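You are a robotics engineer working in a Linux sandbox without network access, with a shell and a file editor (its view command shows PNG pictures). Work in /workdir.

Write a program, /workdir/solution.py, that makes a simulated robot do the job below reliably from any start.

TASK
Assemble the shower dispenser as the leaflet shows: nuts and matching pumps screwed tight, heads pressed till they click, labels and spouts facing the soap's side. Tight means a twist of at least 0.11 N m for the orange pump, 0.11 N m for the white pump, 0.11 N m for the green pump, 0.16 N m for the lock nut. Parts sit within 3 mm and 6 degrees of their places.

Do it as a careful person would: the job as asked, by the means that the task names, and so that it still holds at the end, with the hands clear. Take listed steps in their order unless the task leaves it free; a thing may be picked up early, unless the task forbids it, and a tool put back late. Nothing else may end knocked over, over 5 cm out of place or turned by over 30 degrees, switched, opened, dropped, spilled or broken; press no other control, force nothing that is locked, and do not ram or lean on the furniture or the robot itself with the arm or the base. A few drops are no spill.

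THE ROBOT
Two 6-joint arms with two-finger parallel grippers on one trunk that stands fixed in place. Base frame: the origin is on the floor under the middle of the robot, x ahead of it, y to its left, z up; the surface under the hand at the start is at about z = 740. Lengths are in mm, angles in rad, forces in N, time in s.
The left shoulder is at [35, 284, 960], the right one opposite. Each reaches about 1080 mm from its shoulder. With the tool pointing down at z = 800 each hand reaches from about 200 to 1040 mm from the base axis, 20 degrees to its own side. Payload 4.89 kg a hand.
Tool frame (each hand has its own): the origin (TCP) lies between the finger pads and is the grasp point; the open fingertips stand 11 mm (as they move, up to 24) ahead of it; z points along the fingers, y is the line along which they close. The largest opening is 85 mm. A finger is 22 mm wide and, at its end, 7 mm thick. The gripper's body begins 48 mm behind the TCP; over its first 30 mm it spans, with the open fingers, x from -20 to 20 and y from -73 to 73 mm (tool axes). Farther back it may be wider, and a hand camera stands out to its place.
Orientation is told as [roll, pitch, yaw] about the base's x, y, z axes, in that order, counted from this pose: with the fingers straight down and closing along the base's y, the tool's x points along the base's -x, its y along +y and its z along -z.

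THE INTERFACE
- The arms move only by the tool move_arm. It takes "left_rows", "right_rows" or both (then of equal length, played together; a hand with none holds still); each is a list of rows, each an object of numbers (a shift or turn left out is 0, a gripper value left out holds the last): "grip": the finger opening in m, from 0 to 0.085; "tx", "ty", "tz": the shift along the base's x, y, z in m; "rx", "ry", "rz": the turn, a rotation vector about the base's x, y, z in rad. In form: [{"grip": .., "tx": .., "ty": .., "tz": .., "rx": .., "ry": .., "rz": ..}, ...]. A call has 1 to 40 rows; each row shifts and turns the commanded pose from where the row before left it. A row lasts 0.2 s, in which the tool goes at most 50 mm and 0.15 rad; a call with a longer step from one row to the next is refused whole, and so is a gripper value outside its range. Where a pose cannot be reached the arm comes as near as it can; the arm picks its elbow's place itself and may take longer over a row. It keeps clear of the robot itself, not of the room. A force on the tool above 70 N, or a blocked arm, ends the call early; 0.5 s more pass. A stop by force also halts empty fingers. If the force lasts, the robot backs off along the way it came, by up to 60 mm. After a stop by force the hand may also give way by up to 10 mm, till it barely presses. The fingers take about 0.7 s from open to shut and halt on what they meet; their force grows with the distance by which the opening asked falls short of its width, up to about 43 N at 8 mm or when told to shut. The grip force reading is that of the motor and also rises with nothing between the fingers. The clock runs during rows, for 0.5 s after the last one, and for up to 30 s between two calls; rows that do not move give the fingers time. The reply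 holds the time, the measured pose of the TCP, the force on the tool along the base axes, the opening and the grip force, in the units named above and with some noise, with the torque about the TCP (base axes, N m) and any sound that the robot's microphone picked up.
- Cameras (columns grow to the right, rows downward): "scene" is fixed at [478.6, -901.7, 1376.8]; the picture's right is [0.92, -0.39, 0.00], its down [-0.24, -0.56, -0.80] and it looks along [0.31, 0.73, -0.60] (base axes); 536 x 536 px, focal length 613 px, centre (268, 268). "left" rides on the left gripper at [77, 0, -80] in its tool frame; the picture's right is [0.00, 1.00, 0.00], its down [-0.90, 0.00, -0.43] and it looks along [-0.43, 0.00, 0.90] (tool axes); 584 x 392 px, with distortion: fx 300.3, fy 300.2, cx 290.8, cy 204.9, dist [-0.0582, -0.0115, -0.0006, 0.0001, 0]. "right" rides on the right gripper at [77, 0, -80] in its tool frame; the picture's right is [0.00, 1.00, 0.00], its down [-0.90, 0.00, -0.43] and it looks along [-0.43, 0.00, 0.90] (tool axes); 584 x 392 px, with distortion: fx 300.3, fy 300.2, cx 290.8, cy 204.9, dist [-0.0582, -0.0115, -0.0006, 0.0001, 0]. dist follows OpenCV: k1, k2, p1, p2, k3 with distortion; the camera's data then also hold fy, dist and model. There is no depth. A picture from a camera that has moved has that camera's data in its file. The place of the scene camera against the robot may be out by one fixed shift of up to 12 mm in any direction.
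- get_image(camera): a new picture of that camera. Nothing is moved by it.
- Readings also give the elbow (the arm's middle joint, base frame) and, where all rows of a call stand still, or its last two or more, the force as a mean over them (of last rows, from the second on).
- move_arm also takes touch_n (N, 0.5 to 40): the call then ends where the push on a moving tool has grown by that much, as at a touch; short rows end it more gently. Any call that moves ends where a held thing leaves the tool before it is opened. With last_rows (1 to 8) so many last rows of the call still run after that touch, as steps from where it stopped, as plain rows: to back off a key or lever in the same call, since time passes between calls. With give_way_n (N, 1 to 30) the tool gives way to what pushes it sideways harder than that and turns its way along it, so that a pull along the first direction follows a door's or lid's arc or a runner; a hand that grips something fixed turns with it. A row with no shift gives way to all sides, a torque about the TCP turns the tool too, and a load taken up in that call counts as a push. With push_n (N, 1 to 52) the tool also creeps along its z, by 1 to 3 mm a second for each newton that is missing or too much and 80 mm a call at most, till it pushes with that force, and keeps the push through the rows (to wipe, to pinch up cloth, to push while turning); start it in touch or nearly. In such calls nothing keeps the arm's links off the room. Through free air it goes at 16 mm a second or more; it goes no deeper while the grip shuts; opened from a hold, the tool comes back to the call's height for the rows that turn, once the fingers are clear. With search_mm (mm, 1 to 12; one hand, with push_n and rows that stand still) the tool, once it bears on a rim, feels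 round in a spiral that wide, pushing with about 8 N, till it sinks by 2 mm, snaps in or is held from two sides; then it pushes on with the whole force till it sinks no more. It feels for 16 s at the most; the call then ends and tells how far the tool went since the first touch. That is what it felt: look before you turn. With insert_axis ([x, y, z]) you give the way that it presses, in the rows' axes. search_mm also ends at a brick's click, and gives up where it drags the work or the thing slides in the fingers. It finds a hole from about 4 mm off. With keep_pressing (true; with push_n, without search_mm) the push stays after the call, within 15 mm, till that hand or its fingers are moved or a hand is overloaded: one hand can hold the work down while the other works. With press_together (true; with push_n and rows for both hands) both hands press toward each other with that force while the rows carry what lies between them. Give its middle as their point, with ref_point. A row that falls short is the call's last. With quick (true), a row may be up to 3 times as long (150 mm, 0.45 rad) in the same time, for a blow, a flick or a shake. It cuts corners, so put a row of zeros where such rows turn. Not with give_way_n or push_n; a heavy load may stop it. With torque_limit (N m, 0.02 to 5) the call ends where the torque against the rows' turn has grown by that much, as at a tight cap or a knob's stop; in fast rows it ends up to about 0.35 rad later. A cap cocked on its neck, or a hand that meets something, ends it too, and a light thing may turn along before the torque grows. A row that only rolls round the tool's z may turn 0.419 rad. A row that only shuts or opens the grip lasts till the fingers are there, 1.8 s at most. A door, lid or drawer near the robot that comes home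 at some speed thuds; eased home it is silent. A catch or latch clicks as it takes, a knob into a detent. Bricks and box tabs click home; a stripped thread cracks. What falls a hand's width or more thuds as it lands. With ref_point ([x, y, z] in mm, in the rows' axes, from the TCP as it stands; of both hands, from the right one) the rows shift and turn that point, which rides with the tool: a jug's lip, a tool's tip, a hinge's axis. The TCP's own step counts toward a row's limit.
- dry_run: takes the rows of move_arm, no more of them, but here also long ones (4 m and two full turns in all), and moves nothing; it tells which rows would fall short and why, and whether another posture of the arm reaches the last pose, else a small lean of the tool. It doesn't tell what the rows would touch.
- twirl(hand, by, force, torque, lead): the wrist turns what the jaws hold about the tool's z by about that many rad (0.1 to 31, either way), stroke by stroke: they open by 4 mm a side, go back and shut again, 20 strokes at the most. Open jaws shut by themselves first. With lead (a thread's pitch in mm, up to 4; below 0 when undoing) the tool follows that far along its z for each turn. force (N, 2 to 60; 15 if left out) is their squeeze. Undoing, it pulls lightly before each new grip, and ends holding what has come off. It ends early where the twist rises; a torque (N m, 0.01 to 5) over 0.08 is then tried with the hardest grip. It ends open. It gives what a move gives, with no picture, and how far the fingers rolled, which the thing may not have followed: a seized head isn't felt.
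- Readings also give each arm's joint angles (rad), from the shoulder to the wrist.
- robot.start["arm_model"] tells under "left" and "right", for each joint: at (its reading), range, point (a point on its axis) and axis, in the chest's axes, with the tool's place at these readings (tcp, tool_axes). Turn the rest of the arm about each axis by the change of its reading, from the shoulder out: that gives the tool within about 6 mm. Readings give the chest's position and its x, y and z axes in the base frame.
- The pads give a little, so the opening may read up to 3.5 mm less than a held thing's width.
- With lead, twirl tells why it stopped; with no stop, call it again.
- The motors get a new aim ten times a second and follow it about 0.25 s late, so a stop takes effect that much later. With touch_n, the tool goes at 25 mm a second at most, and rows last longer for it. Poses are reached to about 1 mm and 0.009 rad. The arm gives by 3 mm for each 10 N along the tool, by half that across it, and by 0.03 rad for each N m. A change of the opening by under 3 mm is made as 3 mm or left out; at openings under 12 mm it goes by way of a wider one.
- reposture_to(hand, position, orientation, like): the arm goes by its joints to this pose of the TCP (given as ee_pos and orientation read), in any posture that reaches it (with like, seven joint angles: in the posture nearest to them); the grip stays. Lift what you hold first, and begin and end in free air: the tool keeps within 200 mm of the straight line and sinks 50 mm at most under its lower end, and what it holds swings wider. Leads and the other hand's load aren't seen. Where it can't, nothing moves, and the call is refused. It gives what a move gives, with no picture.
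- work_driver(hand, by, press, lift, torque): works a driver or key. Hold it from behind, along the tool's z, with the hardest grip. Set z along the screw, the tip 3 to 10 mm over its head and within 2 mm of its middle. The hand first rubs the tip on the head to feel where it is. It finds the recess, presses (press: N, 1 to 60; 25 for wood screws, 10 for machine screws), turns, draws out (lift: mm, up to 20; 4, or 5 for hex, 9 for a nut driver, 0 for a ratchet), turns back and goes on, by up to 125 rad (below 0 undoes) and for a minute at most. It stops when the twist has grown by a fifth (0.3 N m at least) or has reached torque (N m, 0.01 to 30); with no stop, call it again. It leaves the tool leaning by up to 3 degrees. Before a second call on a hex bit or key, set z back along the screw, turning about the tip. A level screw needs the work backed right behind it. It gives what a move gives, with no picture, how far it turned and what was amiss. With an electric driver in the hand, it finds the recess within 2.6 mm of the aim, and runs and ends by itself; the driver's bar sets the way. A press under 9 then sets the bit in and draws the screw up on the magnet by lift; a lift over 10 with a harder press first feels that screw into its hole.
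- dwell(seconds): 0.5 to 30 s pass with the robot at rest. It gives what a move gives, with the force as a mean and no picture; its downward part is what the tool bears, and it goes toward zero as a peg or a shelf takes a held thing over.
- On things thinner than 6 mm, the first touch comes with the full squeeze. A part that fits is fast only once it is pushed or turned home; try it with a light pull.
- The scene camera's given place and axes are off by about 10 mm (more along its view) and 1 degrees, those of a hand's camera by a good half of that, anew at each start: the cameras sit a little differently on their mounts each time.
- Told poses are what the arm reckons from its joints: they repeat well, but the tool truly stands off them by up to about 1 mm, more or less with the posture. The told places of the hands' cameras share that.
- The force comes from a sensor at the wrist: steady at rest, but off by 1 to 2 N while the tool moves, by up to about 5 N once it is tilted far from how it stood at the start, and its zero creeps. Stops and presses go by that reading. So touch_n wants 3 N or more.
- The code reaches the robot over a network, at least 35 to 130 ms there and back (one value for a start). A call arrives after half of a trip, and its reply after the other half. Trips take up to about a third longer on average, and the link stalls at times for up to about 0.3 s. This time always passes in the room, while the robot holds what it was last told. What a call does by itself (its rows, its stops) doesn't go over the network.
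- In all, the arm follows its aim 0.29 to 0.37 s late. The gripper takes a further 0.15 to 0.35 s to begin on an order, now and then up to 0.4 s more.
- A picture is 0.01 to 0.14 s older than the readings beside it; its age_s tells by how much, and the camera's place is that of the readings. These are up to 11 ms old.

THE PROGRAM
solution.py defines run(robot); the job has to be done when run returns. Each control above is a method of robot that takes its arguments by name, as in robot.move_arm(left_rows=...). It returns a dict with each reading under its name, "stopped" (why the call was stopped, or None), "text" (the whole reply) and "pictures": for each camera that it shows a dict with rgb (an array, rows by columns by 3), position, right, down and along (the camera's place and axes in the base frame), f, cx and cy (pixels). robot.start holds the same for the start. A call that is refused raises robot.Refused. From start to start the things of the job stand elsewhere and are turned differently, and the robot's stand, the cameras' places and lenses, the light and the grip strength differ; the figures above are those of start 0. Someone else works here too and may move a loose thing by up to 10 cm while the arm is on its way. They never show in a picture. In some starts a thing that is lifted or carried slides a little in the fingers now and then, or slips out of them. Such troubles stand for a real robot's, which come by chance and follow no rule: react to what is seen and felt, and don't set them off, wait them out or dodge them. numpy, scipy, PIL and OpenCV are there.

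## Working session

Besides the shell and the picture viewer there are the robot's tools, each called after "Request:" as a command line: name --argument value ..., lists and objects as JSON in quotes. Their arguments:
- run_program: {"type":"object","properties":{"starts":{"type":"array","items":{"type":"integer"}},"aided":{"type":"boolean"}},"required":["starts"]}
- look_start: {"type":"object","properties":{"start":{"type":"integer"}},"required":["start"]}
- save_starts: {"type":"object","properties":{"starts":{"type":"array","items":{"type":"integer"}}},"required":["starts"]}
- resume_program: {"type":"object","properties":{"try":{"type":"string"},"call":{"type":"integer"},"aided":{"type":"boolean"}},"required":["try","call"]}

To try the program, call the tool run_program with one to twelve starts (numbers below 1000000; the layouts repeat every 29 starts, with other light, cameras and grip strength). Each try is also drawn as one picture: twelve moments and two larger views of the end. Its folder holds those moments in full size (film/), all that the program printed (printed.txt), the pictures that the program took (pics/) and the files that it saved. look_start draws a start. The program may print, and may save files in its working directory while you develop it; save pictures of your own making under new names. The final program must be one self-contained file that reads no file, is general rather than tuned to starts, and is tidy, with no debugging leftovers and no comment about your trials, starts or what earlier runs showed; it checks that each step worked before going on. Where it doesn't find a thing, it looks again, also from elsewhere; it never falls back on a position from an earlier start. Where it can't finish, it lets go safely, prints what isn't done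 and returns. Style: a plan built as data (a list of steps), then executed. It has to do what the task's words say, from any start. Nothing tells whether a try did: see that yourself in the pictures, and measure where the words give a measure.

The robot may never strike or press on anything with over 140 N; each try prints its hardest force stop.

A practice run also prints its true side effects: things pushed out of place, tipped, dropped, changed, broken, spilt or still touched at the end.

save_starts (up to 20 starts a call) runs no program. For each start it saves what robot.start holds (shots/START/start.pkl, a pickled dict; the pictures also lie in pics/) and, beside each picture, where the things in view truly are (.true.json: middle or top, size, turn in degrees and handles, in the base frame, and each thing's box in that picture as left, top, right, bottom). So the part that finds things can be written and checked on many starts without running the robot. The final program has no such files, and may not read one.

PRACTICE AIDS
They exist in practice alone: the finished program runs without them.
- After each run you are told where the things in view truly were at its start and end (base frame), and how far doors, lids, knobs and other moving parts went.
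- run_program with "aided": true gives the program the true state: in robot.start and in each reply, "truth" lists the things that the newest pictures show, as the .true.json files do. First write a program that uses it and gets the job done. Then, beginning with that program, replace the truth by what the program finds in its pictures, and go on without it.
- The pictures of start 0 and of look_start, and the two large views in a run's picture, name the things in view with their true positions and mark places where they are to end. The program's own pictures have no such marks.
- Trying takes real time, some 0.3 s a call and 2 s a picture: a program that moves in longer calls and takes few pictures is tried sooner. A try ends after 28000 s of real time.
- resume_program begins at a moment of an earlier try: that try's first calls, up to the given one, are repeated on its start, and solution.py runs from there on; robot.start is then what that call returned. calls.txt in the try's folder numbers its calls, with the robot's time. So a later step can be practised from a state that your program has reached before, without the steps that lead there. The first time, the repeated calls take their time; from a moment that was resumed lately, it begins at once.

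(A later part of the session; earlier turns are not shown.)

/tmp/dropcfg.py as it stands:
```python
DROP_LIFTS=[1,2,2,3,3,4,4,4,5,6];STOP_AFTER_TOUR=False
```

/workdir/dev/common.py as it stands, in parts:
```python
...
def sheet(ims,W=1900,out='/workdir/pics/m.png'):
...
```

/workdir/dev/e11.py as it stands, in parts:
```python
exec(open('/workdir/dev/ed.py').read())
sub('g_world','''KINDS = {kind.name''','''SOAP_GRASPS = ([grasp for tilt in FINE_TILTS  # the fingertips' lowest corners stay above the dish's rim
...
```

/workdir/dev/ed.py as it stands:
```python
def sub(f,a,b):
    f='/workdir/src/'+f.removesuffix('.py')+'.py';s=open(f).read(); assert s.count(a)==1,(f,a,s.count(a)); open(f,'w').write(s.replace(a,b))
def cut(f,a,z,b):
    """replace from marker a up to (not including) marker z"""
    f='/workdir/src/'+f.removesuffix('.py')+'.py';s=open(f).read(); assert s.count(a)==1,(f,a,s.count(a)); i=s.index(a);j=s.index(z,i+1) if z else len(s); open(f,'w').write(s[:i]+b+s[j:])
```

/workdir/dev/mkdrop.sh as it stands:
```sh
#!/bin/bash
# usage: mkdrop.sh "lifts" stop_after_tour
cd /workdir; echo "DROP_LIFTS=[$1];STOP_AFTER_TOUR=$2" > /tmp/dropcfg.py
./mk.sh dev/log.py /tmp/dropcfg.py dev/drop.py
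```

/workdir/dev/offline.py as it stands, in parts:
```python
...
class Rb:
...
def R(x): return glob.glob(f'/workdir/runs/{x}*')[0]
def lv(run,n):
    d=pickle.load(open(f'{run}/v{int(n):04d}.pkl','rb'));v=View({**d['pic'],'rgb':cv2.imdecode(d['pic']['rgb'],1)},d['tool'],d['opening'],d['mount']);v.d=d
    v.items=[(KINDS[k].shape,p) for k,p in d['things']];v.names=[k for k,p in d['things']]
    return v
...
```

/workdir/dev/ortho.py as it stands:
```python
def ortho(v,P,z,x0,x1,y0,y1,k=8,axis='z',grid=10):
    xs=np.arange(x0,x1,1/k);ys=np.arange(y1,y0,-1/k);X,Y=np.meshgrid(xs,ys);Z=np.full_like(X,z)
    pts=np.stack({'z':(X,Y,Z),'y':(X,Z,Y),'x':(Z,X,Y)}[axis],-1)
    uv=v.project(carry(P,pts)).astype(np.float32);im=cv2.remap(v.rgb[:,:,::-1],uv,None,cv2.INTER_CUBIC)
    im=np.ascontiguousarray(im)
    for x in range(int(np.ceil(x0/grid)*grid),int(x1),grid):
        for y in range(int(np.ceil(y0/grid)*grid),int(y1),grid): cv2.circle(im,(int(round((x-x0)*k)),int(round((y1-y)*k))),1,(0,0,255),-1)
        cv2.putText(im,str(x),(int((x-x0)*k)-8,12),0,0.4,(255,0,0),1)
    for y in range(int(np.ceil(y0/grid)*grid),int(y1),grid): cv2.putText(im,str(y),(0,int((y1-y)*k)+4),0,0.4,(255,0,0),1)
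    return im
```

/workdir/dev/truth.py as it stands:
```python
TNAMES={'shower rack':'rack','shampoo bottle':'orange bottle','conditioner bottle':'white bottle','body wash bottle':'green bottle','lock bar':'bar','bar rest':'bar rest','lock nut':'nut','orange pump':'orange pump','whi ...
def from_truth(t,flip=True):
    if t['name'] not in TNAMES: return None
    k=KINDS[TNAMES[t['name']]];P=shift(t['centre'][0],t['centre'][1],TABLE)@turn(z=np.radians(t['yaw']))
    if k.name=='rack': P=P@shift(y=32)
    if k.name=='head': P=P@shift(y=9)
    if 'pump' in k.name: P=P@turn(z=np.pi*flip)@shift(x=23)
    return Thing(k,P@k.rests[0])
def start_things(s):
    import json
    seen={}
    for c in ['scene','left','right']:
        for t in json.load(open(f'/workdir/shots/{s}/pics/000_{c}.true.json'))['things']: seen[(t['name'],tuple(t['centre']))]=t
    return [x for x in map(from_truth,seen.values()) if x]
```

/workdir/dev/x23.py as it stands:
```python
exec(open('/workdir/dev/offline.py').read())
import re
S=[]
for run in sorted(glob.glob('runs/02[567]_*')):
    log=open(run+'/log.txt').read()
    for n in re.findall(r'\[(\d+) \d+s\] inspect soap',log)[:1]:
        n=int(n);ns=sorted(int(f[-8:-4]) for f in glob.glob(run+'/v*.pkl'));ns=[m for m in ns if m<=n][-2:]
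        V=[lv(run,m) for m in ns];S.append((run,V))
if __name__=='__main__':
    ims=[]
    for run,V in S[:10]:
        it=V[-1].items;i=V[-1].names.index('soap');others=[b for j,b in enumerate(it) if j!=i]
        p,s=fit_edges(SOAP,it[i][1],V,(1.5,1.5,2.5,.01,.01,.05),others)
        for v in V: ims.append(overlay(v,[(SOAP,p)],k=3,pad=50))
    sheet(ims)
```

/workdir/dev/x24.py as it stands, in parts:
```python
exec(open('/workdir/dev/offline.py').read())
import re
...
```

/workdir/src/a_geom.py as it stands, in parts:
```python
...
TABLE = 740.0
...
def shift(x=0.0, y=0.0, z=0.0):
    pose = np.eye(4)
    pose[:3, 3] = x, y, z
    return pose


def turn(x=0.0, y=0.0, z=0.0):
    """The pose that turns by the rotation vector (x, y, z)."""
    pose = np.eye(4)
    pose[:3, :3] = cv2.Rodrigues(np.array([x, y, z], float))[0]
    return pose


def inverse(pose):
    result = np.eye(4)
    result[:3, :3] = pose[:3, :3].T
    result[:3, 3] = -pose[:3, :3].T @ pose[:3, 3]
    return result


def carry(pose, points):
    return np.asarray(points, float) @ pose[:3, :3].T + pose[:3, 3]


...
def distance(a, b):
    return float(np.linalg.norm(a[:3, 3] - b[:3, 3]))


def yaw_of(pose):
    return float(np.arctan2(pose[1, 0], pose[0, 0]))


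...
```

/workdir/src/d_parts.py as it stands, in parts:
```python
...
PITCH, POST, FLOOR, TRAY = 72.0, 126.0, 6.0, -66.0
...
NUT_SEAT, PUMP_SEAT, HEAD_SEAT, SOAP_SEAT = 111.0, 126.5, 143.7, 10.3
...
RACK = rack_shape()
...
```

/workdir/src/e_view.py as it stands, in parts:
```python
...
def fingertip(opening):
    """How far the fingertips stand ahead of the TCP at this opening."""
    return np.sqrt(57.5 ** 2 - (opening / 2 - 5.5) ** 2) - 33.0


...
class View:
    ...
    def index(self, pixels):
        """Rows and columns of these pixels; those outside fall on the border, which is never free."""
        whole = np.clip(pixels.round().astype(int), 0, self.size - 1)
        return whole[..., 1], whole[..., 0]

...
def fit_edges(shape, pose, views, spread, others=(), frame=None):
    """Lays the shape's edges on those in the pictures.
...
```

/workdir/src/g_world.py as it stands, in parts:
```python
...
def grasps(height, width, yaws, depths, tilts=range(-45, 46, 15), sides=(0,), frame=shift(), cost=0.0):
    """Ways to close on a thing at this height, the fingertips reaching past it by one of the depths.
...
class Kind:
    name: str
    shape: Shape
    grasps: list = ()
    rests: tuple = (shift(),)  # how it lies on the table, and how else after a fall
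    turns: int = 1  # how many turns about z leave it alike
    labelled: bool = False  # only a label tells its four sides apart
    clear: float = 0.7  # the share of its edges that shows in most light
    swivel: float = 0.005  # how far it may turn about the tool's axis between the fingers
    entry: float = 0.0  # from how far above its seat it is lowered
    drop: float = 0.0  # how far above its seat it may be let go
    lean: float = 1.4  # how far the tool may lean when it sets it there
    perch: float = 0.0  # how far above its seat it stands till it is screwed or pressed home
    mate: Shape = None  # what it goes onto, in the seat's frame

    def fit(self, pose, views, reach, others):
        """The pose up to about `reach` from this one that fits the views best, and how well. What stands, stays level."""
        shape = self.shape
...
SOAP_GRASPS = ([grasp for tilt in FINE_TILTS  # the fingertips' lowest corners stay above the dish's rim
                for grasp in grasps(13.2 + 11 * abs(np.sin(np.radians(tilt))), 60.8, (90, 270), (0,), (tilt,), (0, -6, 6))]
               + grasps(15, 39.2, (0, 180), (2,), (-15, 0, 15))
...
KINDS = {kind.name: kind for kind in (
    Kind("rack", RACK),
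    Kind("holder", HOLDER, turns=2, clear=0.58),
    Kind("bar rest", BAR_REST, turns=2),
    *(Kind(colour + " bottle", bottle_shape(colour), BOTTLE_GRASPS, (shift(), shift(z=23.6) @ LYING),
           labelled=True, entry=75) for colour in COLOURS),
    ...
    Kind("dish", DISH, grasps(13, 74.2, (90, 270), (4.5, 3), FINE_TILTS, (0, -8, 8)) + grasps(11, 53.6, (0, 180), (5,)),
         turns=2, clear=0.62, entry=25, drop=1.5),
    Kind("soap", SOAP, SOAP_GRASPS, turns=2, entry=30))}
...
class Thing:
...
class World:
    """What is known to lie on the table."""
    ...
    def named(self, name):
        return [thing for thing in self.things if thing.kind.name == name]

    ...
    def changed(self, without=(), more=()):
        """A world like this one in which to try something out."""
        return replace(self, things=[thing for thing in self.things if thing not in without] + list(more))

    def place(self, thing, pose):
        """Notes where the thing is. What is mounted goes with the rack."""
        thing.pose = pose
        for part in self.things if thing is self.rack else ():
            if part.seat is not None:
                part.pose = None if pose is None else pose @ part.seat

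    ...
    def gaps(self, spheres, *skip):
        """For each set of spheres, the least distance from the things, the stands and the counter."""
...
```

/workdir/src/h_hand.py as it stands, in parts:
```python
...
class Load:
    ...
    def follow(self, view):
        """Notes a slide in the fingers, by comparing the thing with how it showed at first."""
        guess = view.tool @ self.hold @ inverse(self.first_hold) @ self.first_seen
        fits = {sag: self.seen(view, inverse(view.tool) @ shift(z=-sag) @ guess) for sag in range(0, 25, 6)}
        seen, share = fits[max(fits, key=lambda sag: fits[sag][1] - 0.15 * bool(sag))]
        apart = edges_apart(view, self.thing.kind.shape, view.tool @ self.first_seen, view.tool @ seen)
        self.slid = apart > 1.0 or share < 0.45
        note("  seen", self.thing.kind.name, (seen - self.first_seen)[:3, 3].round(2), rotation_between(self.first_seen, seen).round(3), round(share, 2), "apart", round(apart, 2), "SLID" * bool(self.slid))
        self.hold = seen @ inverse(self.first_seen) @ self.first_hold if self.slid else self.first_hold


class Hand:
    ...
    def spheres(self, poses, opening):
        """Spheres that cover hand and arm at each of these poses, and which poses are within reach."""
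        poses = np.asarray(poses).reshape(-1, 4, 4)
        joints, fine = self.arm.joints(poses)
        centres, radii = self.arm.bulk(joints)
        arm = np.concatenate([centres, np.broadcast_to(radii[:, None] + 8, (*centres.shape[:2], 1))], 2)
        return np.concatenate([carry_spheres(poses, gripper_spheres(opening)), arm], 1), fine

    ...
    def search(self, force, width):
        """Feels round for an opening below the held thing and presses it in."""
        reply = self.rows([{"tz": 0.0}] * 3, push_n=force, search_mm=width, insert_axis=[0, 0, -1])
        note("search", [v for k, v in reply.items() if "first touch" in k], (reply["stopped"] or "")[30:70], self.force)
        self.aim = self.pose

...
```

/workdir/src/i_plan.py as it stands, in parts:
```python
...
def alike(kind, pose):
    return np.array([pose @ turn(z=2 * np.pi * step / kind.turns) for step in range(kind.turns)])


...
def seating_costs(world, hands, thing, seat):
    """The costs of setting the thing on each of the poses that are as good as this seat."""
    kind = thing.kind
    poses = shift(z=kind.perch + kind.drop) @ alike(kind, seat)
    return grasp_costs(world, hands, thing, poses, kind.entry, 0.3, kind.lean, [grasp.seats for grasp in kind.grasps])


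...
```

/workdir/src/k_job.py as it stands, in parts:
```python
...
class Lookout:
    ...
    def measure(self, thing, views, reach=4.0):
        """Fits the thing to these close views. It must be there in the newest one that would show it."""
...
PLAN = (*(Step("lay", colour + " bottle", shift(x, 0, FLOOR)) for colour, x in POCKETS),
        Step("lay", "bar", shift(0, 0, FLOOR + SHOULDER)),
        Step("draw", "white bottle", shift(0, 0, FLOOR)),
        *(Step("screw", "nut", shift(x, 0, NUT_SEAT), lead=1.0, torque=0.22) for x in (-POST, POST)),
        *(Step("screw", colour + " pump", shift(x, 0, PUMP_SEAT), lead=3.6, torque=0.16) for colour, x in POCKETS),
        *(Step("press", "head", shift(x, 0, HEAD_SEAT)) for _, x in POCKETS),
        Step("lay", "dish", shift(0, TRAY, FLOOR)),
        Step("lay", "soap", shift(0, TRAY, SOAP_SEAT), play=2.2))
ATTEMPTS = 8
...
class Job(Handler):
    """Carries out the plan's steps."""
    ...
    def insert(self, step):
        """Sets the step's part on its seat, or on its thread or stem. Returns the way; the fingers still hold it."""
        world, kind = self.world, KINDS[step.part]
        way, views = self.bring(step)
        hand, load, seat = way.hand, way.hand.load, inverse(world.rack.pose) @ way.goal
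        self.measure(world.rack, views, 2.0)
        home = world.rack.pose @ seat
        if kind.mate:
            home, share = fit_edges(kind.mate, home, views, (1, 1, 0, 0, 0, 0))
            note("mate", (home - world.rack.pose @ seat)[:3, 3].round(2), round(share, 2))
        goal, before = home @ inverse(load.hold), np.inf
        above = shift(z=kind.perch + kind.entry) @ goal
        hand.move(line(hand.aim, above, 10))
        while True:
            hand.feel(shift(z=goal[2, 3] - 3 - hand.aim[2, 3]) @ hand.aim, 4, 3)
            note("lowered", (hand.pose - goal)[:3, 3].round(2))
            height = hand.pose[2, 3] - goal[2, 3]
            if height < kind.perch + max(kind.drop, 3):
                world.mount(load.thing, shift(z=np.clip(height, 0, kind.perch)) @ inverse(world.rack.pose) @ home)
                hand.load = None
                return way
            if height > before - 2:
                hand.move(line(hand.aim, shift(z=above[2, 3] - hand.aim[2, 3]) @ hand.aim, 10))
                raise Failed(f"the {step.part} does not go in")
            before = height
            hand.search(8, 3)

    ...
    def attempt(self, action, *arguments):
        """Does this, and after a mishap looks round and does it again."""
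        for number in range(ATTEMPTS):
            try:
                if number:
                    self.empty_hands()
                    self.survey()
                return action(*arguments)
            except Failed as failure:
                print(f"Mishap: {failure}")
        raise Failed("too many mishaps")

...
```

View /workdir/pics/m.png

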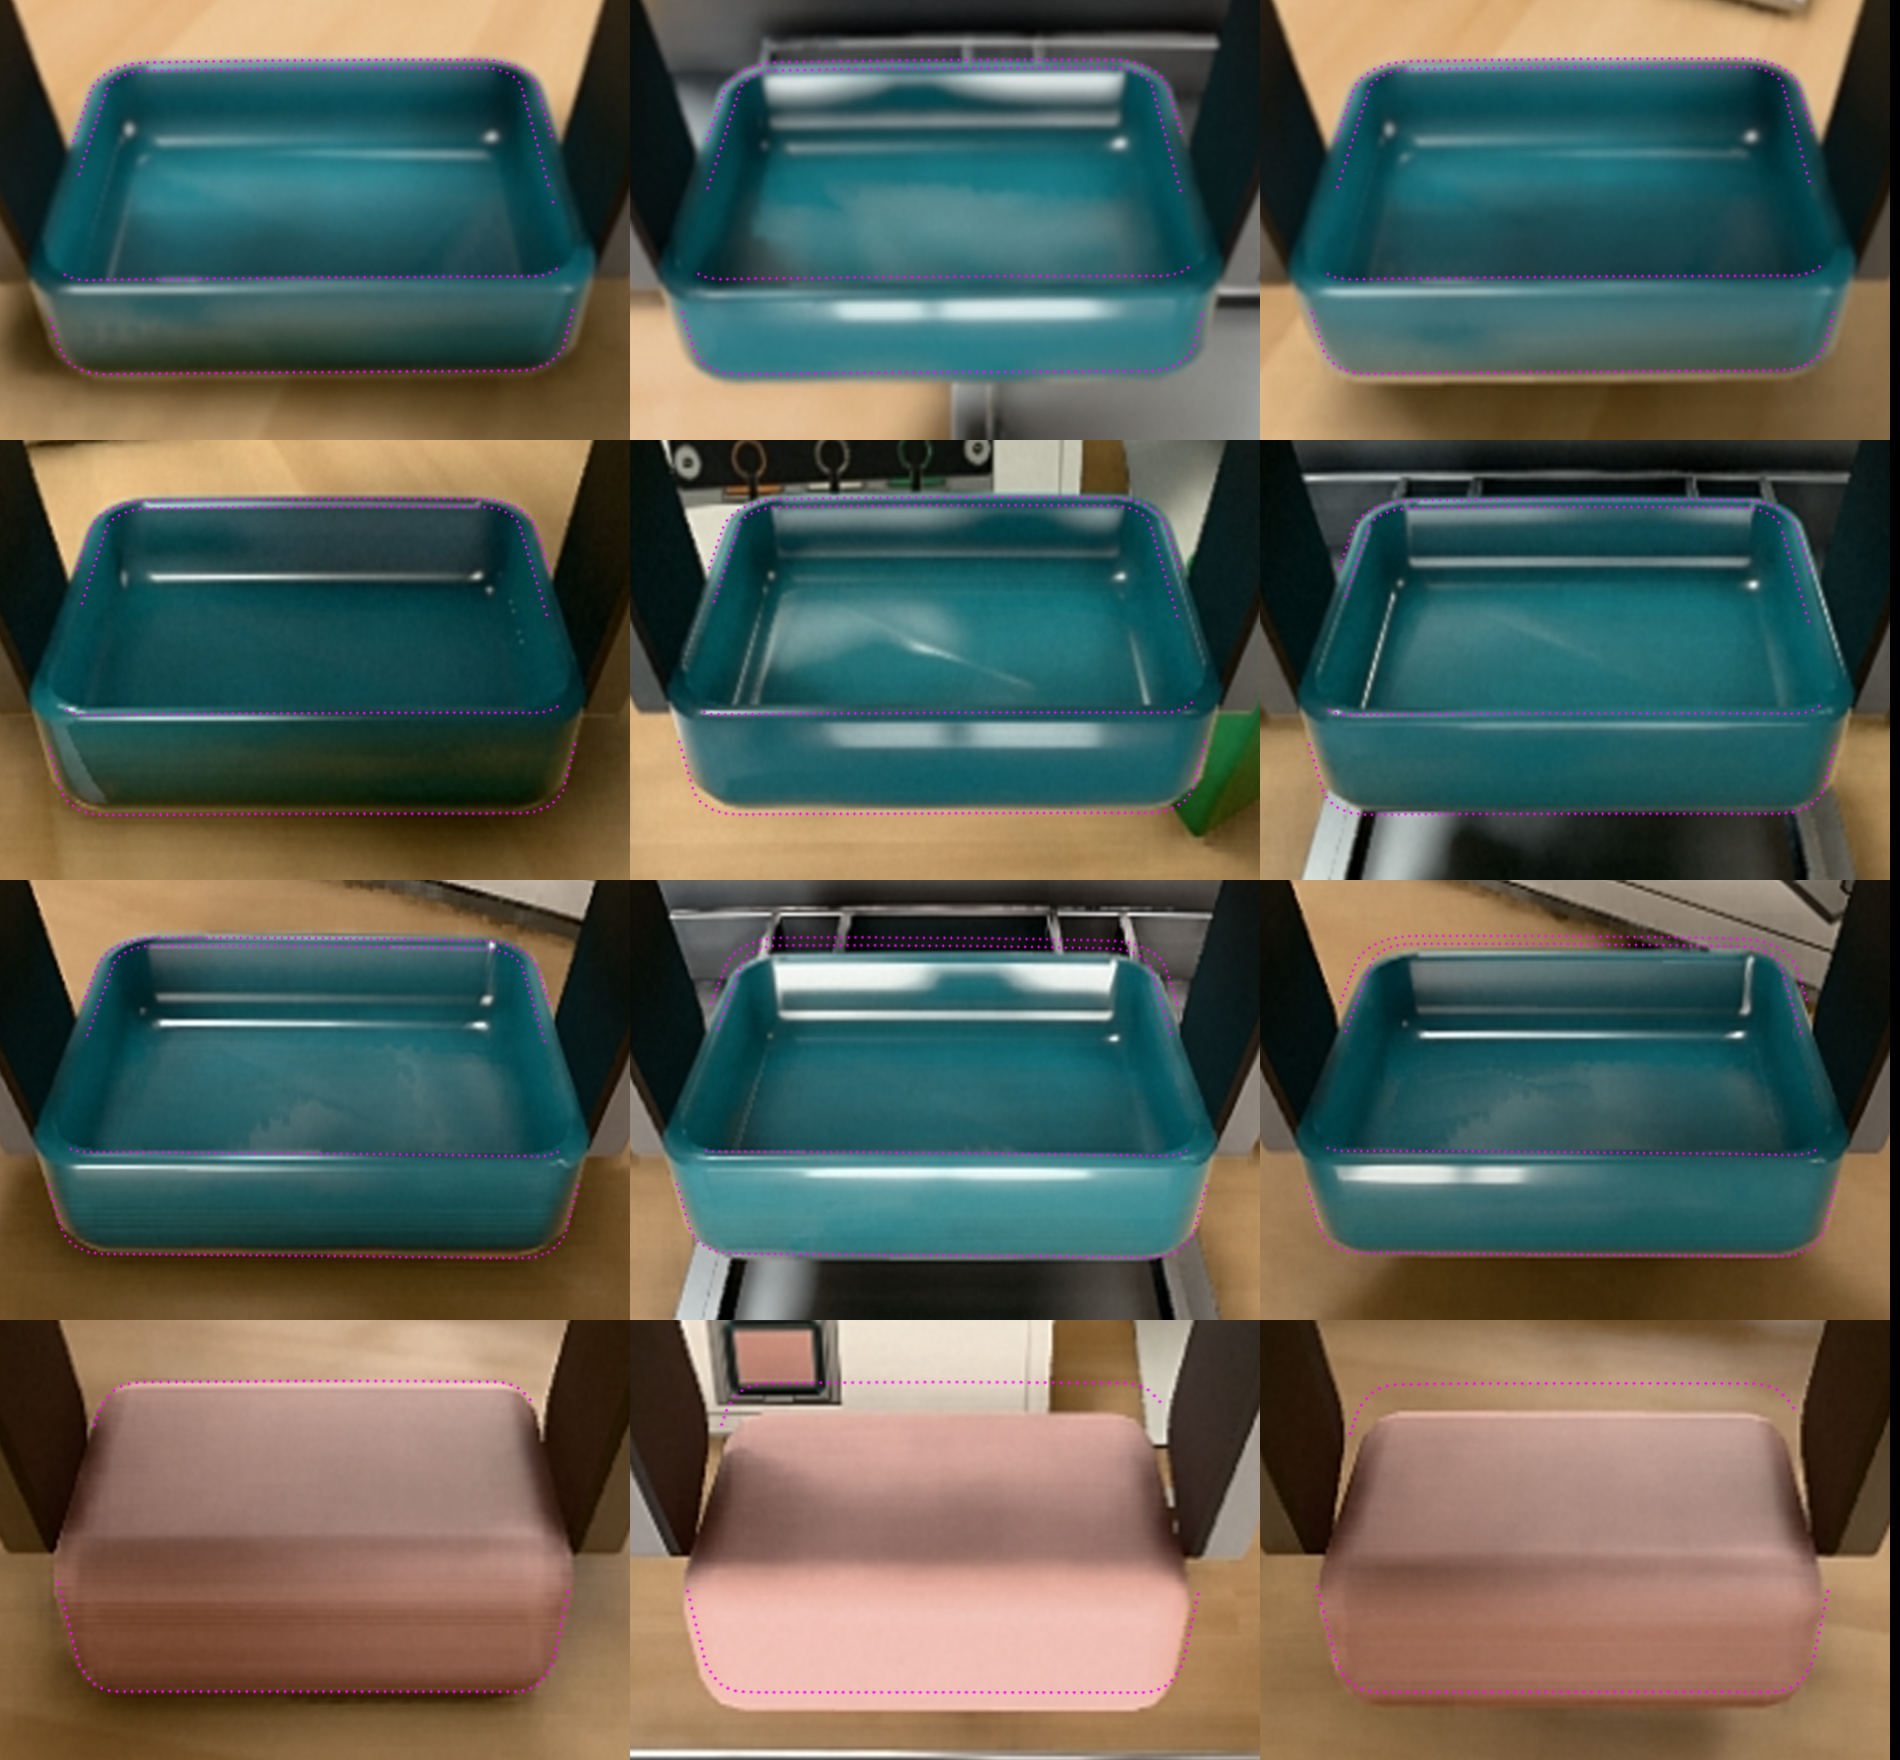

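```bash
cd /workdir; export OMP_NUM_THREADS=1 OPENBLAS_NUM_THREADS=1; cat > dev/x26.py <<'E'
exec(open('/workdir/dev/x23.py').read().replace("__name__=='__main__'","False"))
for run,V in S:
    it=V[-1].items;N=V[-1].names;r=it[N.index('rack')][1];o=[]
    r=fit_edges(RACK,r,V,(1,1,0,0,0,.005),[b for j,b in enumerate(it) if N[j]!='rack'])[0]
    for name,z in(('dish',FLOOR),('soap',SOAP_SEAT)):
        i=N.index(name);g=it[i][1].copy();g[2,3]=TABLE+z
        p,s=fit_edges(it[i][0],g,V,(1.5,1.5,0,0,0,.05),[b for j,b in enumerate(it) if j!=i]);o.append((inverse(r)@p)[:2,3]-(0,TRAY))
        if name=='dish': before=(inverse(it[N.index('rack')][1])@it[i][1])[:2,3]-(0,TRAY);sd=s
    print(run[5:],'dish',before.round(1),o[0].round(1),round(sd,2),'soap',o[1].round(1),'abs',np.hypot(*o[1]).round(1),'rel',np.hypot(*(o[1]-o[0])).round(1))
E
python dev/x26.py
```

```text
025_start118 dish [-0.7 -2.1] [-1.  -0.4] 0.81 soap [0.  1.3] abs 1.3 rel 1.9
025_start130 dish [0.6 0.2] [ 1.1 -0.2] 0.82 soap [-0.8 -0.1] abs 0.8 rel 1.9
025_start133 dish [-0.6  0.9] [-0.9 -0.8] 0.82 soap [0.6 0.2] abs 0.6 rel 1.8
026_start145 dish [-0.   0.2] [1.1 0.4] 0.81 soap [-1.4  0.3] abs 1.5 rel 2.5
026_start148 dish [-0.2  0.4] [0.1 0.8] 0.91 soap [0.4 0.8] abs 0.9 rel 0.3
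026_start149 dish [-0.6 -0.9] [-0.8  0.3] 0.76 soap [-0.8  1.4] abs 1.6 rel 1.1
026_start150 dish [-0.3  0.9] [-2.2 -0.4] 0.75 soap [-0.1 -1.5] abs 1.5 rel 2.4
026_start151 dish [ 0.7 -1.6] [ 0.5 -0.8] 0.9 soap [ 0.5 -0.1] abs 0.5 rel 0.7
026_start152 dish [ 0.9 -0.5] [ 1.3 -0.4] 0.82 soap [-0.8  1. ] abs 1.3 rel 2.5
026_start158 dish [-0.2  1.2] [-0.   1.3] 0.81 soap [0.5 1.4] abs 1.5 rel 0.5
026_start162 dish [ 0.2 -0.9] [ 0.4 -0.8] 0.86 soap [ 0.2 -1.8] abs 1.9 rel 1.1
026_start163 dish [ 0.6 -0.8] [ 1.1 -1. ] 0.87 soap [-0.9 -0.3] abs 0.9 rel 2.1
026_start166 dish [-0.3 -1.3] [-0.4 -0.6] 0.81 soap [ 0.3 -1.1] abs 1.1 rel 0.9
026_start168 dish [ 0.8 -0.1] [0.9 0.3] 0.84 soap [-0.8  0.5] abs 1.0 rel 1.7
027_start182 dish [ 0.5 -2. ] [ 0.4 -0.1] 0.89 soap [-0.4  2.3] abs 2.4 rel 2.5
027_start184 dish [ 0.7 -3. ] [-0.3 -3.5] 0.66 soap [ 0.8 -2.7] abs 2.8 rel 1.3
027_start185 dish [-0.5 -1. ] [-0.4 -0.3] 0.72 soap [-0.3 -1.1] abs 1.1 rel 0.8
027_start186 dish [-0.3 -0.2] [-0.2 -0.1] 0.81 soap [-0.3 -0.3] abs 0.4 rel 0.3
027_start190 dish [-0.7 -1.5] [-1.1 -0.1] 0.8 soap [1.5 0.1] abs 1.5 rel 2.7
027_start193 dish [-0.7 -0.2] [-0.6  0.6] 0.74 soap [-0.6 -2.4] abs 2.5 rel 3.0
027_start194 dish [ 0.3 -0.5] [0.3 0.4] 0.88 soap [ 0.7 -0.1] abs 0.7 rel 0.6
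027_start198 dish [-0.7 -0.4] [-1.2 -0.2] 0.82 soap [ 1.5 -0. ] abs 1.5 rel 2.7
```

```bash
cd /workdir; grep -v "guess\|verify\|found\|label" runs/031_start329/log.txt | sed -n '/^\[128/,/^\[225/p' | cut -c1-170; grep -h "gripped soap" runs/031*/log.txt | cut -c1-70 | awk '{printf "%s ", $5}'
```

```text
[128 294s] take soap left tilts 0.28 0.28 width 60.8 to [729. -15. 750.]
[132 304s] measure soap 2 [-1.87 -0.11  0.  ] [ 0.  0. -0.] 0.83
[134 308s] feel None [0.58 0.16 0.07] [-0.1 -0.3  0. ]
[135 309s] gripped soap 61.9 [0.3 0.6 1.6] [-0.44 -0.25 -0.15]
[140 321s]   seen soap [ 0.76  0.15 -1.64] [ 0.    0.04 -0.  ] 0.96 apart 0.5 
[142 326s]   seen soap [-0.04 -0.17 -2.86] [ 0.   -0.02 -0.  ] 0.95 apart 1.45 SLID
[145 338s]   seen soap [ 0.29 -0.19 -1.92] [ 0.    0.04 -0.  ] 0.96 apart 0.93 
[147 342s] feel stopped in row 8 (left hand): the force on the tool changed  [ 0.15 -0.26  3.  ] [-0.1  0.5  0.5]
[149 346s] take soap left tilts 0.28 0.28 width 60.8 to [729. -15. 750.]
[153 355s] measure soap 2 [-0.51 -0.    0.  ] [0. 0. 0.] 0.89
[155 359s] feel None [-0.21 -0.03 -0.43] [-0.1  0.2  0.5]
[156 360s] gripped soap 50.7 [0.  0.2 0.4] [-0.09 -0.11  0.37]
Mishap: the fingers missed the soap
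[208 457s] take soap left tilts 0.28 0.28 width 60.8 to [728. -15. 750.]
[212 473s] measure soap 2 [0.02 0.34 0.  ] [ 0.  0. -0.] 0.99
[214 477s] feel None [-0.79  0.28 -0.43] [-0.3  0.9  1.3]
[215 478s] gripped soap 61.9 [-0.2  0.4  2.1] [ 0.18 -0.09  0.19]
[219 485s]   seen soap [ 0.51  0.14 -0.38] [-0. -0.  0.] 1.0 apart 0.22 
[221 490s]   seen soap [ 0.49 -0.02 -0.17] [0. 0. 0.] 0.98 apart 0.29 
[221 490s] measure rack 2 [ 0.82 -0.07  0.  ] [0. 0. 0.] 0.9
[223 495s] feel stopped in row 11 (left hand): the force on the tool changed [-0.05 -0.4   2.9 ] [-0.2  1.   1.6]
[223 495s] lowered [-0.12 -0.44 -0.1 ]
[228 501s] measure rack 2 [0.16 0.03 0.  ] [0. 0. 0.] 0.93
[228 501s] inspect soap 2 [ 0.46  0.89 -0.  ] [ 0.  0. -0.] 1.0
TOP 230 dish [0.3 0.8] 0.5 seen [ 0.  -0.3] soap [0.7 1.9] -0.1 seen [0.5 0.9] rack [0.2 0.7]
[231 514s] take soap left tilts 0.42 0.42 width 60.8 to [ 668. -135.  740.]
[235 528s] measure rack 2 [-0.42  0.02  0.  ] [ 0.  0. -0.] 0.91
[237 532s] feel None [-0.31  0.47 -0.38] [-0.3  1.1  1.6]
[238 533s] gripped soap 61.9 [-0.6  1.8  2.2] [0.13 0.37 0.02]
[242 540s]   seen soap [ 0.82 -0.04 -1.93] [-0.    0.03  0.  ] 0.96 apart 0.48 
[244 543s] feel stopped in row 8 (left hand): the force on the tool changed  [ 0.57 -0.08  3.1 ] [-0.5  1.1  0.9]
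[246 547s] take soap left tilts 0.28 0.28 width 60.8 to [729. -15. 750.]
[250 555s] measure soap 2 [ 0.15 -0.57  0.  ] [ 0.  0. -0.] 0.78
[252 559s] feel None [-0.09  0.27  0.27] [-0.6  1.1  1.2]
[253 560s] gripped soap 61.9 [-0.6  0.5  1.9] [ 0.13 -0.19 -0.52]
[257 569s]   seen soap [-0.1   0.2  -0.35] [-0.    0.08 -0.  ] 0.97 apart 0.95 
[259 574s]   seen soap [-0.99  0.06 -0.13] [ 0.    0.02 -0.  ] 0.89 apart 0.91 
[259 574s] measure rack 2 [0.09 0.09 0.  ] [ 0.  0. -0.] 0.92
[261 579s] feel stopped in row 12 (left hand): the force on the tool changed [-0.26 -0.15  3.  ] [-0.2  0.9  1.5]
[261 579s] lowered [-0.11 -0.17  0.  ]
[266 585s] measure rack 2 [ 0.01 -0.27  0.  ] [0. 0. 0.] 0.92
[266 585s] inspect soap 2 [-0.08 -0.08 -0.  ] [ 0.  0. -0.] 1.0
TOP 268 dish [-0.3  0.5] 0.5 seen [ 0.  -0.3] soap [0.1 0.2] -0.2 seen [-0.1 -0.1] rack [ 0.2 -0.1]
[269 598s] take soap left tilts 0.28 0.28 width 60.8 to [ 668. -135.  740.]
[273 611s] measure rack 2 [0.07 0.06 0.  ] [ 0.  0. -0.] 0.92
[275 615s] feel None [ 0.43  0.36 -0.43] [0.  0.8 1.2]
[276 616s] gripped soap 61.9 [-0.3  1.1  2. ] [-0.38  0.46  0.25]
[280 624s]   seen soap [ 0.63 -0.17  0.36] [ 0.    0.08 -0.  ] 0.95 apart 0.82 
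[282 627s] feel stopped in row 8 (left hand): the force on the tool changed  [ 0.37 -0.37  3.1 ] [-0.2  0.6  1.3]
[284 631s] take soap left tilts 0.28 0.28 width 60.8 to [729. -15. 750.]
[288 638s] measure soap 2 [-0.06 -0.79  0.  ] [ 0.  0. -0.] 0.86
[290 642s] feel None [0.33 0.39 0.07] [-0.2  0.5  0.5]
[291 644s] gripped soap 61.9 [-0.9  0.8  0.9] [ 0.35  0.33 -0.17]
[295 653s]   seen soap [ 1.2   0.21 -1.2 ] [-0.    0.03  0.  ] 0.98 apart 0.27 
[297 658s]   seen soap [ 0.93  0.1  -1.13] [-0.    0.02 -0.  ] 0.94 apart 0.17 
[297 658s] measure rack 2 [0.21 0.13 0.  ] [ 0.  0. -0.] 0.92
[299 662s] feel stopped in row 12 (left hand): the force on the tool changed [ 0.02 -0.6   2.8 ] [0. 1. 2.]
[299 662s] lowered [ 0.03 -0.73 -0.2 ]
[304 668s] measure rack 2 [-0.46 -0.21  0.  ] [0. 0. 0.] 0.95
[304 668s] inspect soap 2 [-0.32  0.43 -0.  ] [ 0.  0. -0.] 1.0
TOP 306 dish [-0.6  0.5] 0.4 seen [ 0.  -0.3] soap [-0.1  0.6] -0.0 seen [-0.3  0.4] rack [ 0.2 -0.3]
40.0 61.9 61.9 61.9 61.9 61.9 61.9 62.1 62.1 62.1 62.1 62.1 62.1 62.1 62.1 62.1 62.1 61.9 61.9 50.7 61.9 61.9 61.9 61.9 61.9 61.9 61.9 61.9 61.9 61.9 61.9 61.9 61.9 62.0 62.0 62.0 62.0 62.0 
```

```bash
cd /workdir; export OMP_NUM_THREADS=1 OPENBLAS_NUM_THREADS=1; cat > dev/x27.py <<'E'
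exec(open('/workdir/dev/offline.py').read())
rack=shift(780,-50,TABLE)@turn(z=-np.pi/2)
W=World([Thing(KINDS['rack'],rack)]+[Thing(KINDS[s.part],rack@s.seat,s.seat) for s in PLAN[:-1] if s.action!='draw'])
J=Job(Rb(0));h=J.hands[0];seat=rack@PLAN[-1].seat
for tilt in (8,12,16,20,24,28,32):
    row=[]
    for side in (-9,-6,-3,0,3,6,9):
        g=grasps(12.5+11*np.sin(np.radians(tilt)),60.8,(90,270),(0,),(tilt,-tilt),(side,-side));best=-99
        for G in g:
            T=seat@G.pose;loc=G.pose
            if loc[1,2]<0: continue
            tip=carry(loc,(0,0,fingertip(60.8)))
            if abs(tip[1]-side)>.1: continue
            Wd=W.changed(without=W.named('dish'))
            sp=np.concatenate([h.spheres([T,shift(z=30)@T],60.8)[0],h.spheres([T@shift(z=-b) for b in (0,22,44,65)],74.8)[0]])
            best=max(best,Wd.gaps(sp).min())
        row.append(best)
    print(tilt,np.round(row,1))
c=seating_costs(W,J.hands,Thing(KINDS['soap']),seat);i=np.unravel_index(c.argmin(),c.shape);G=KINDS['soap'].grasps[i[2]];P=alike(KINDS['soap'],PLAN[-1].seat)[i[0]]@G.pose
print(carry(P,(0,0,fingertip(60.8)))-PLAN[-1].seat[:3,3],P[:3,2],c.min())
E
python dev/x27.py
```

```text
8 [ -5.5  -8.4 -11.3 -14.1 -16.7 -19.2 -21.1]
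12 [  3.    0.   -3.   -5.9  -8.9 -11.9 -14.8]
16 [11.9  8.9  5.9  2.9 -0.1 -3.1 -6.1]
20 [12.7 12.7 12.7 11.9  8.9  5.9  2.9]
24 [12.9 12.9 12.9 12.9 12.9 12.9 12. ]
28 [13.1 13.1 13.1 13.1 13.1 13.1 13.1]
32 [13.2 13.2 13.2 13.2 13.2 13.2 13.2]
[ 0.    0.   16.23] [ 0.    0.28 -0.96] 0.7171431662371702
```

```bash
cd /workdir; export OMP_NUM_THREADS=1 OPENBLAS_NUM_THREADS=1; grep "soap" runs/031_start329/log.txt | grep "found\|verify\|guess" | cut -c1-170; grep "soap" runs/031_start330/log.txt | head -20 | cut -c1-170;  python - <<'E'
exec(open('/workdir/dev/offline.py').read())
r=R('031_start329')
for n in (153,):
    v=lv(r,n);p=v.items[v.names.index('soap')][1];print(p[:3,3],np.degrees(yaw_of(p)))
ims=[]
for n in (113,117,121,124,132,136,140,145,153):
    v=lv(r,n);ims.append(v.rgb[::-1,::-1,::-1])
sheet(ims)
E
```

```text
[50 94s]   guess soap [815. 198. 740.] 0.92 0.91
[50 94s] found soap (array([814.7, 197.9, 740. ]), 102)
[208 457s]   guess soap [902. 234. 740.] 0.87 0.94
[208 457s] found soap (array([902.4, 233.9, 740. ]), 106)
[50 99s]   guess soap [837. 157. 740.] 0.91 0.93
[50 99s] found soap (array([836.8, 157.4, 740. ]), 9)
[73 178s] take soap left tilts 0.28 0.28 width 60.8 to [734. -64. 750.]
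[77 189s] measure soap 2 [0.15 0.07 0.  ] [0. 0. 0.] 0.75
[80 195s] gripped soap 61.9 [-0.3 -0.5  0.7] [0.3  0.12 0.26]
[84 204s]   seen soap [-0.22  0.03 -1.65] [-0.    0.08  0.  ] 0.97 apart 1.43 SLID
Mishap: the soap slipped out of the fingers
[137 313s]   guess soap [839. 138. 740.] 0.88 0.92
[137 313s] found soap (array([838.7, 137.9, 740. ]), 130)
[137 313s] take soap left tilts 0.28 0.28 width 60.8 to [734. -64. 750.]
[141 325s] measure soap 2 [-0.48  0.17  0.  ] [ 0.  0. -0.] 0.75
[144 331s] gripped soap 61.9 [ 1.2 -1.8  1.2] [-0.28 -0.15 -0.2 ]
[149 342s]   seen soap [ 2.61 -0.13  3.79] [-0.   -0.02  0.  ] 0.9 apart 3.89 SLID
[152 353s]   seen soap [ 2.51 -0.02  3.25] [-0.    0.07  0.  ] 0.97 apart 3.34 SLID
[156 361s] take soap left tilts 0.28 0.28 width 60.8 to [734. -64. 750.]
[160 368s] measure soap 2 [-0.95 -2.38  0.  ] [0. 0. 0.] 0.73
[163 374s] gripped soap 61.9 [ 0.7 -2.1  2.4] [ 0.09 -0.54  0.11]
[168 386s]   seen soap [ 1.15 -0.09 -1.05] [ 0.    0.01 -0.  ] 0.88 apart 0.34 
[170 391s]   seen soap [ 1.66 -0.06 -1.07] [-0.    0.02  0.  ] 0.97 apart 0.63 
[177 403s] inspect soap 2 [ 0.72 -0.35 -0.  ] [0. 0. 0.] 1.0
[812.45 198.24 740.  ] 102.18989275422821
```

View /workdir/pics/m.png

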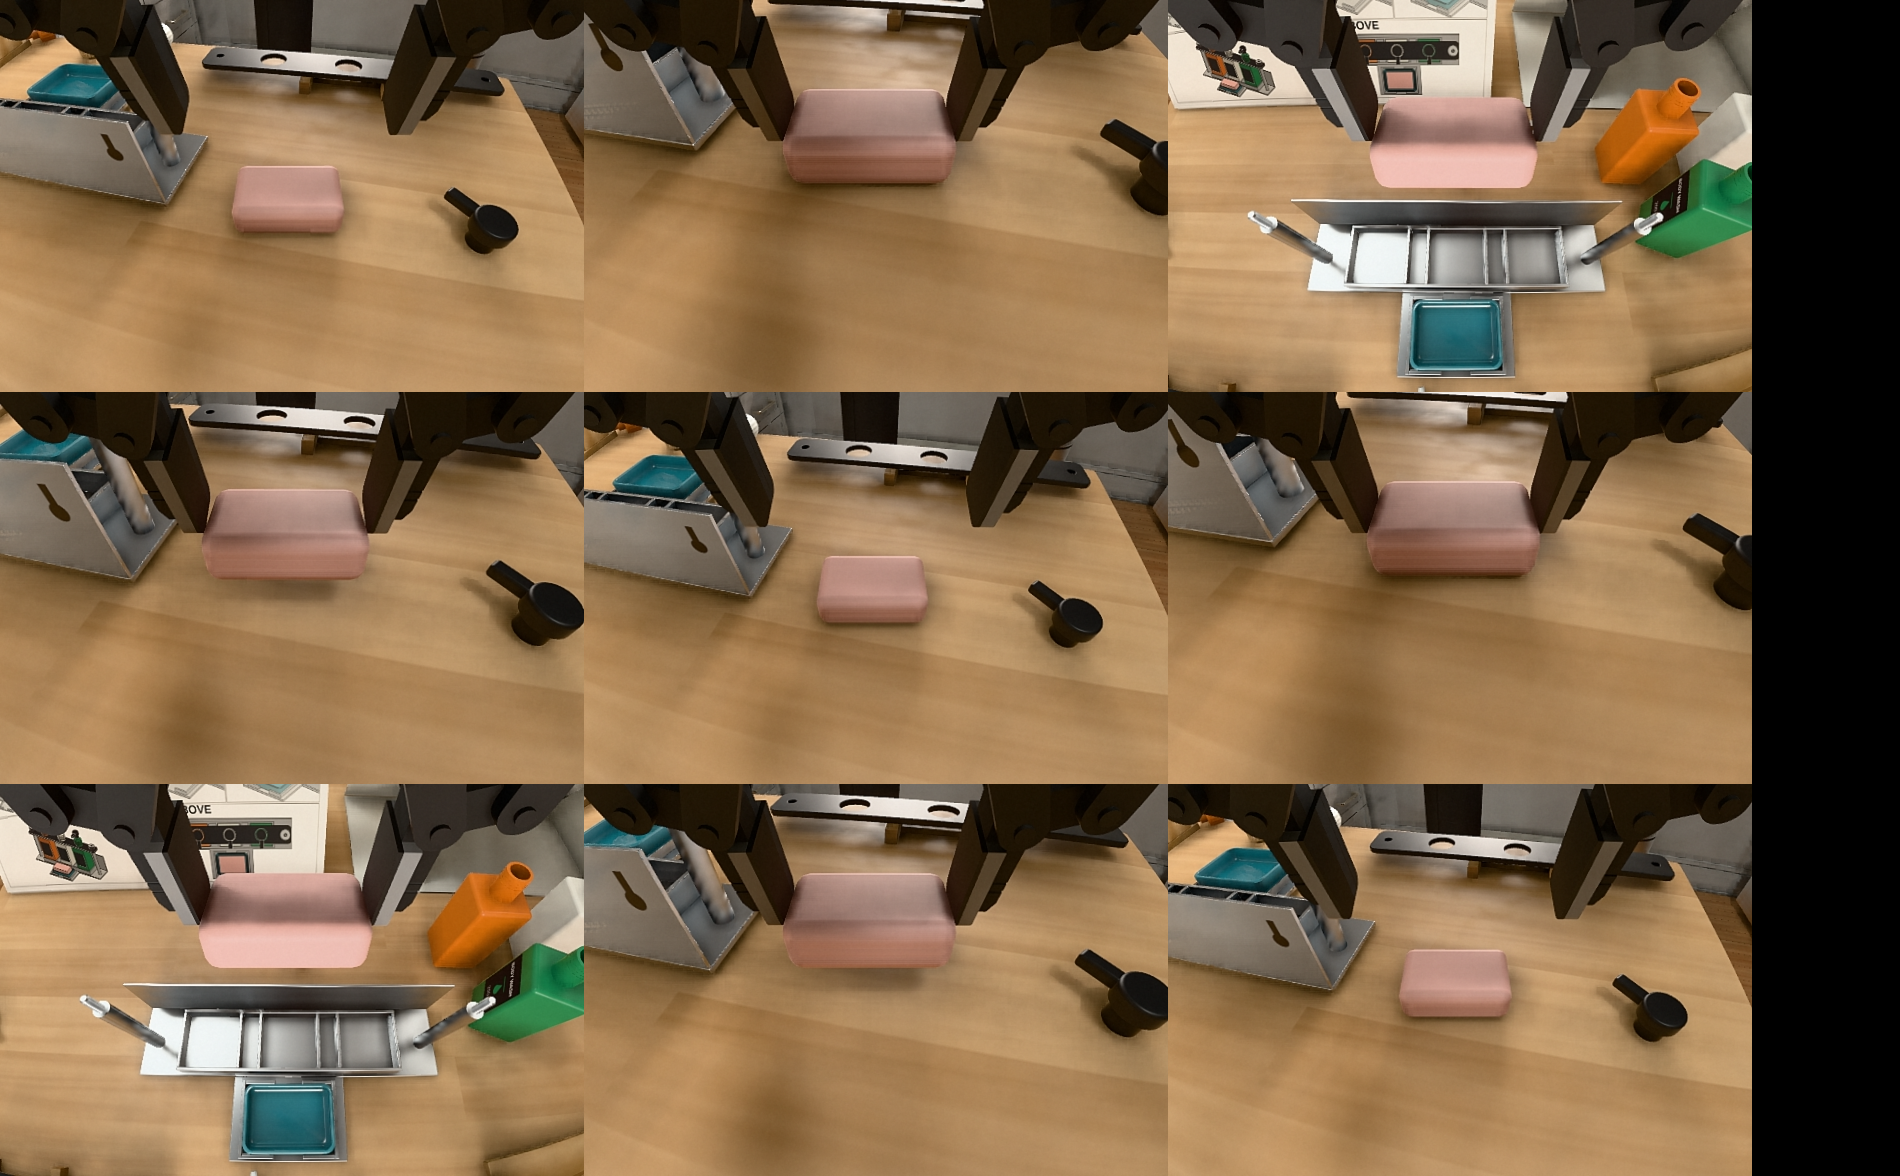

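```bash
cd /workdir; cat > dev/x28.py <<'E'
import re,glob,numpy as np,collections
D=collections.defaultdict(list)
for run in sorted(glob.glob('runs/02[67]_*')+glob.glob('runs/030*')):
    if '184' in run: continue
    L=open(run+'/log.txt').read().splitlines();step=''
    for i,l in enumerate(L):
        if '=====' in l: step=re.sub(r'.*===== \w+ |( at x.*)','',l).replace('orange ','').replace('white ','').replace('green ','')
        m=re.search(r'measure rack (\d) \[(.*?)\] \[(.*?)\] ([\d.]+)',l)
        if m:
            d=np.array(m[2].split(),float);ph='after' if 'inspect' in L[i+1] else 'before'
            D[step,ph].append((np.hypot(*d[:2]),float(m[4])))
            if np.hypot(*d[:2])>1.7: print(run[5:],step,ph,l[:90])
for k,v in D.items():
    v=np.array(v);print(k,len(v),'shift',np.percentile(v[:,0],[50,90,100]).round(2),'share',np.percentile(v[:,1],[0,10,50]).round(2))
E
python dev/x28.py
```

```text
026_start145 lay the bar before [205 486s] measure rack 2 [2.62 0.81 0.  ] [0. 0. 0.] 0.72
026_start145 lay the bar after [214 508s] measure rack 2 [-2.74 -0.92  0.  ] [ 0.  0. -0.] 0.84
026_start150 lay the soap before [567 1813s] measure rack 2 [ 1.57 -0.79  0.  ] [0. 0. 0.] 0.72
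026_start152 draw the bottle before [183 410s] measure rack 1 [3.91 0.39 0.  ] [ 0.    0.   -0.01] 0.9
026_start168 screw the pump before [432 1486s] measure rack 1 [-1.32 -1.4   0.  ] [ 0.  0. -0.] 0.83
027_start182 screw the nut before [140 326s] measure rack 2 [-1.81 -0.07  0.  ] [ 0.    0.   -0.01] 0.77
027_start183 lay the bar before [120 277s] measure rack 2 [ 2.51 -0.12  0.  ] [ 0.  0. -0.] 0.62
027_start185 screw the pump before [197 743s] measure rack 2 [-1.68 -0.51  0.  ] [ 0.  0. -0.] 0.8
030_start317 lay the bar before [125 298s] measure rack 2 [1.99 0.21 0.  ] [ 0.  0. -0.] 0.73
030_start317 lay the bar before [200 463s] measure rack 2 [ 1.75 -0.1   0.  ] [ 0.    0.   -0.01] 0.67
('lay the bottle', 'before') 92 shift [0.46 0.93 1.46] share [0.75 0.79 0.88]
('lay the bottle', 'after') 89 shift [0.3  0.51 0.9 ] share [0.74 0.8  0.86]
('lay the bar', 'before') 25 shift [0.67 1.9  2.74] share [0.62 0.72 0.86]
('lay the bar', 'after') 22 shift [0.49 1.31 2.89] share [0.77 0.82 0.86]
('screw the nut', 'before') 43 shift [0.68 1.2  1.81] share [0.73 0.77 0.85]
('screw the nut', 'after') 43 shift [0.4  0.73 1.49] share [0.73 0.76 0.81]
('screw the pump', 'before') 112 shift [0.61 1.32 1.92] share [0.66 0.77 0.86]
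('screw the pump', 'after') 56 shift [0.38 0.64 0.94] share [0.74 0.78 0.84]
('press the head', 'before') 54 shift [0.55 0.93 1.44] share [0.66 0.78 0.84]
('press the head', 'after') 54 shift [0.31 0.59 0.91] share [0.7  0.79 0.84]
('lay the dish', 'before') 18 shift [0.66 1.07 1.36] share [0.67 0.74 0.81]
('lay the dish', 'after') 18 shift [0.65 1.35 1.45] share [0.73 0.79 0.84]
('lay the soap', 'before') 20 shift [0.73 1.33 1.76] share [0.72 0.73 0.82]
('lay the soap', 'after') 19 shift [0.43 0.86 1.09] share [0.72 0.81 0.85]
('draw the bottle', 'before') 4 shift [1.09 3.11 3.93] share [0.87 0.88 0.91]
```

```bash
cd /workdir; export OMP_NUM_THREADS=1 OPENBLAS_NUM_THREADS=1; cat > dev/e12.py <<'E'
exec(open('/workdir/dev/ed.py').read())
sub('g_world','grasps(13.2 + 11','grasps(12.3 + 11')
sub('g_world','''    entry: float = 0.0 ''','''    shimmer: float = 1.0  # how far its edges may seem to move while it is held fast
    entry: float = 0.0 ''')
sub('g_world','turns=2, clear=0.62, entry=25','turns=2, clear=0.62, shimmer=3.0, entry=25')
sub('h_hand','self.slid = apart > 1.0 or','self.slid = apart > self.thing.kind.shimmer or')
sub('k_job','''        self.measure(world.rack, views, 2.0)
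        home = world.rack.pose @ seat
''','''        self.measure(world.rack, views, 2.0)
        if distance(world.rack.pose @ seat, way.goal) > 1.7:  # the load hides too much, the fit caught on other edges
            world.place(world.rack, way.goal @ inverse(seat))
        home = world.rack.pose @ seat
''')
sub('k_job','play=2.2','play=2.0')
sub('k_job','''    except Failed as failure:
        print(f"Giving up''','''    except Exception as failure:
        print(f"Giving up''')
E
python dev/e12.py; dev/mkdrop.sh "1,2,2,2,2,3,3" False; grep -n "way.goal" src/k_job.py
```

```text
171:        note("take", thing.kind.name, hand.name, "tilts", tilts_of(thing.pose @ grasp.pose).round(2), tilts_of(way.goal @ grasp.pose).round(2), "width", grasp.width, "to", way.goal[:3, 3].round())
219:        self.set_down(way.hand, way.goal)
354:            views = self.look_down(hand, way.goal[:3, 3] + UP * 10, way.goal @ inverse(load.hold))
356:                self.travel(hand, hand.arm.within_reach(shift(z=kind.perch + kind.entry) @ way.goal @ inverse(load.hold)))
366:        hand, load, seat = way.hand, way.hand.load, inverse(world.rack.pose) @ way.goal
368:        if distance(world.rack.pose @ seat, way.goal) > 1.7:  # the load hides too much, the fit caught on other edges
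369:            world.place(world.rack, way.goal @ inverse(seat))
403:        world.mount(thing, inverse(world.rack.pose) @ way.goal)
```

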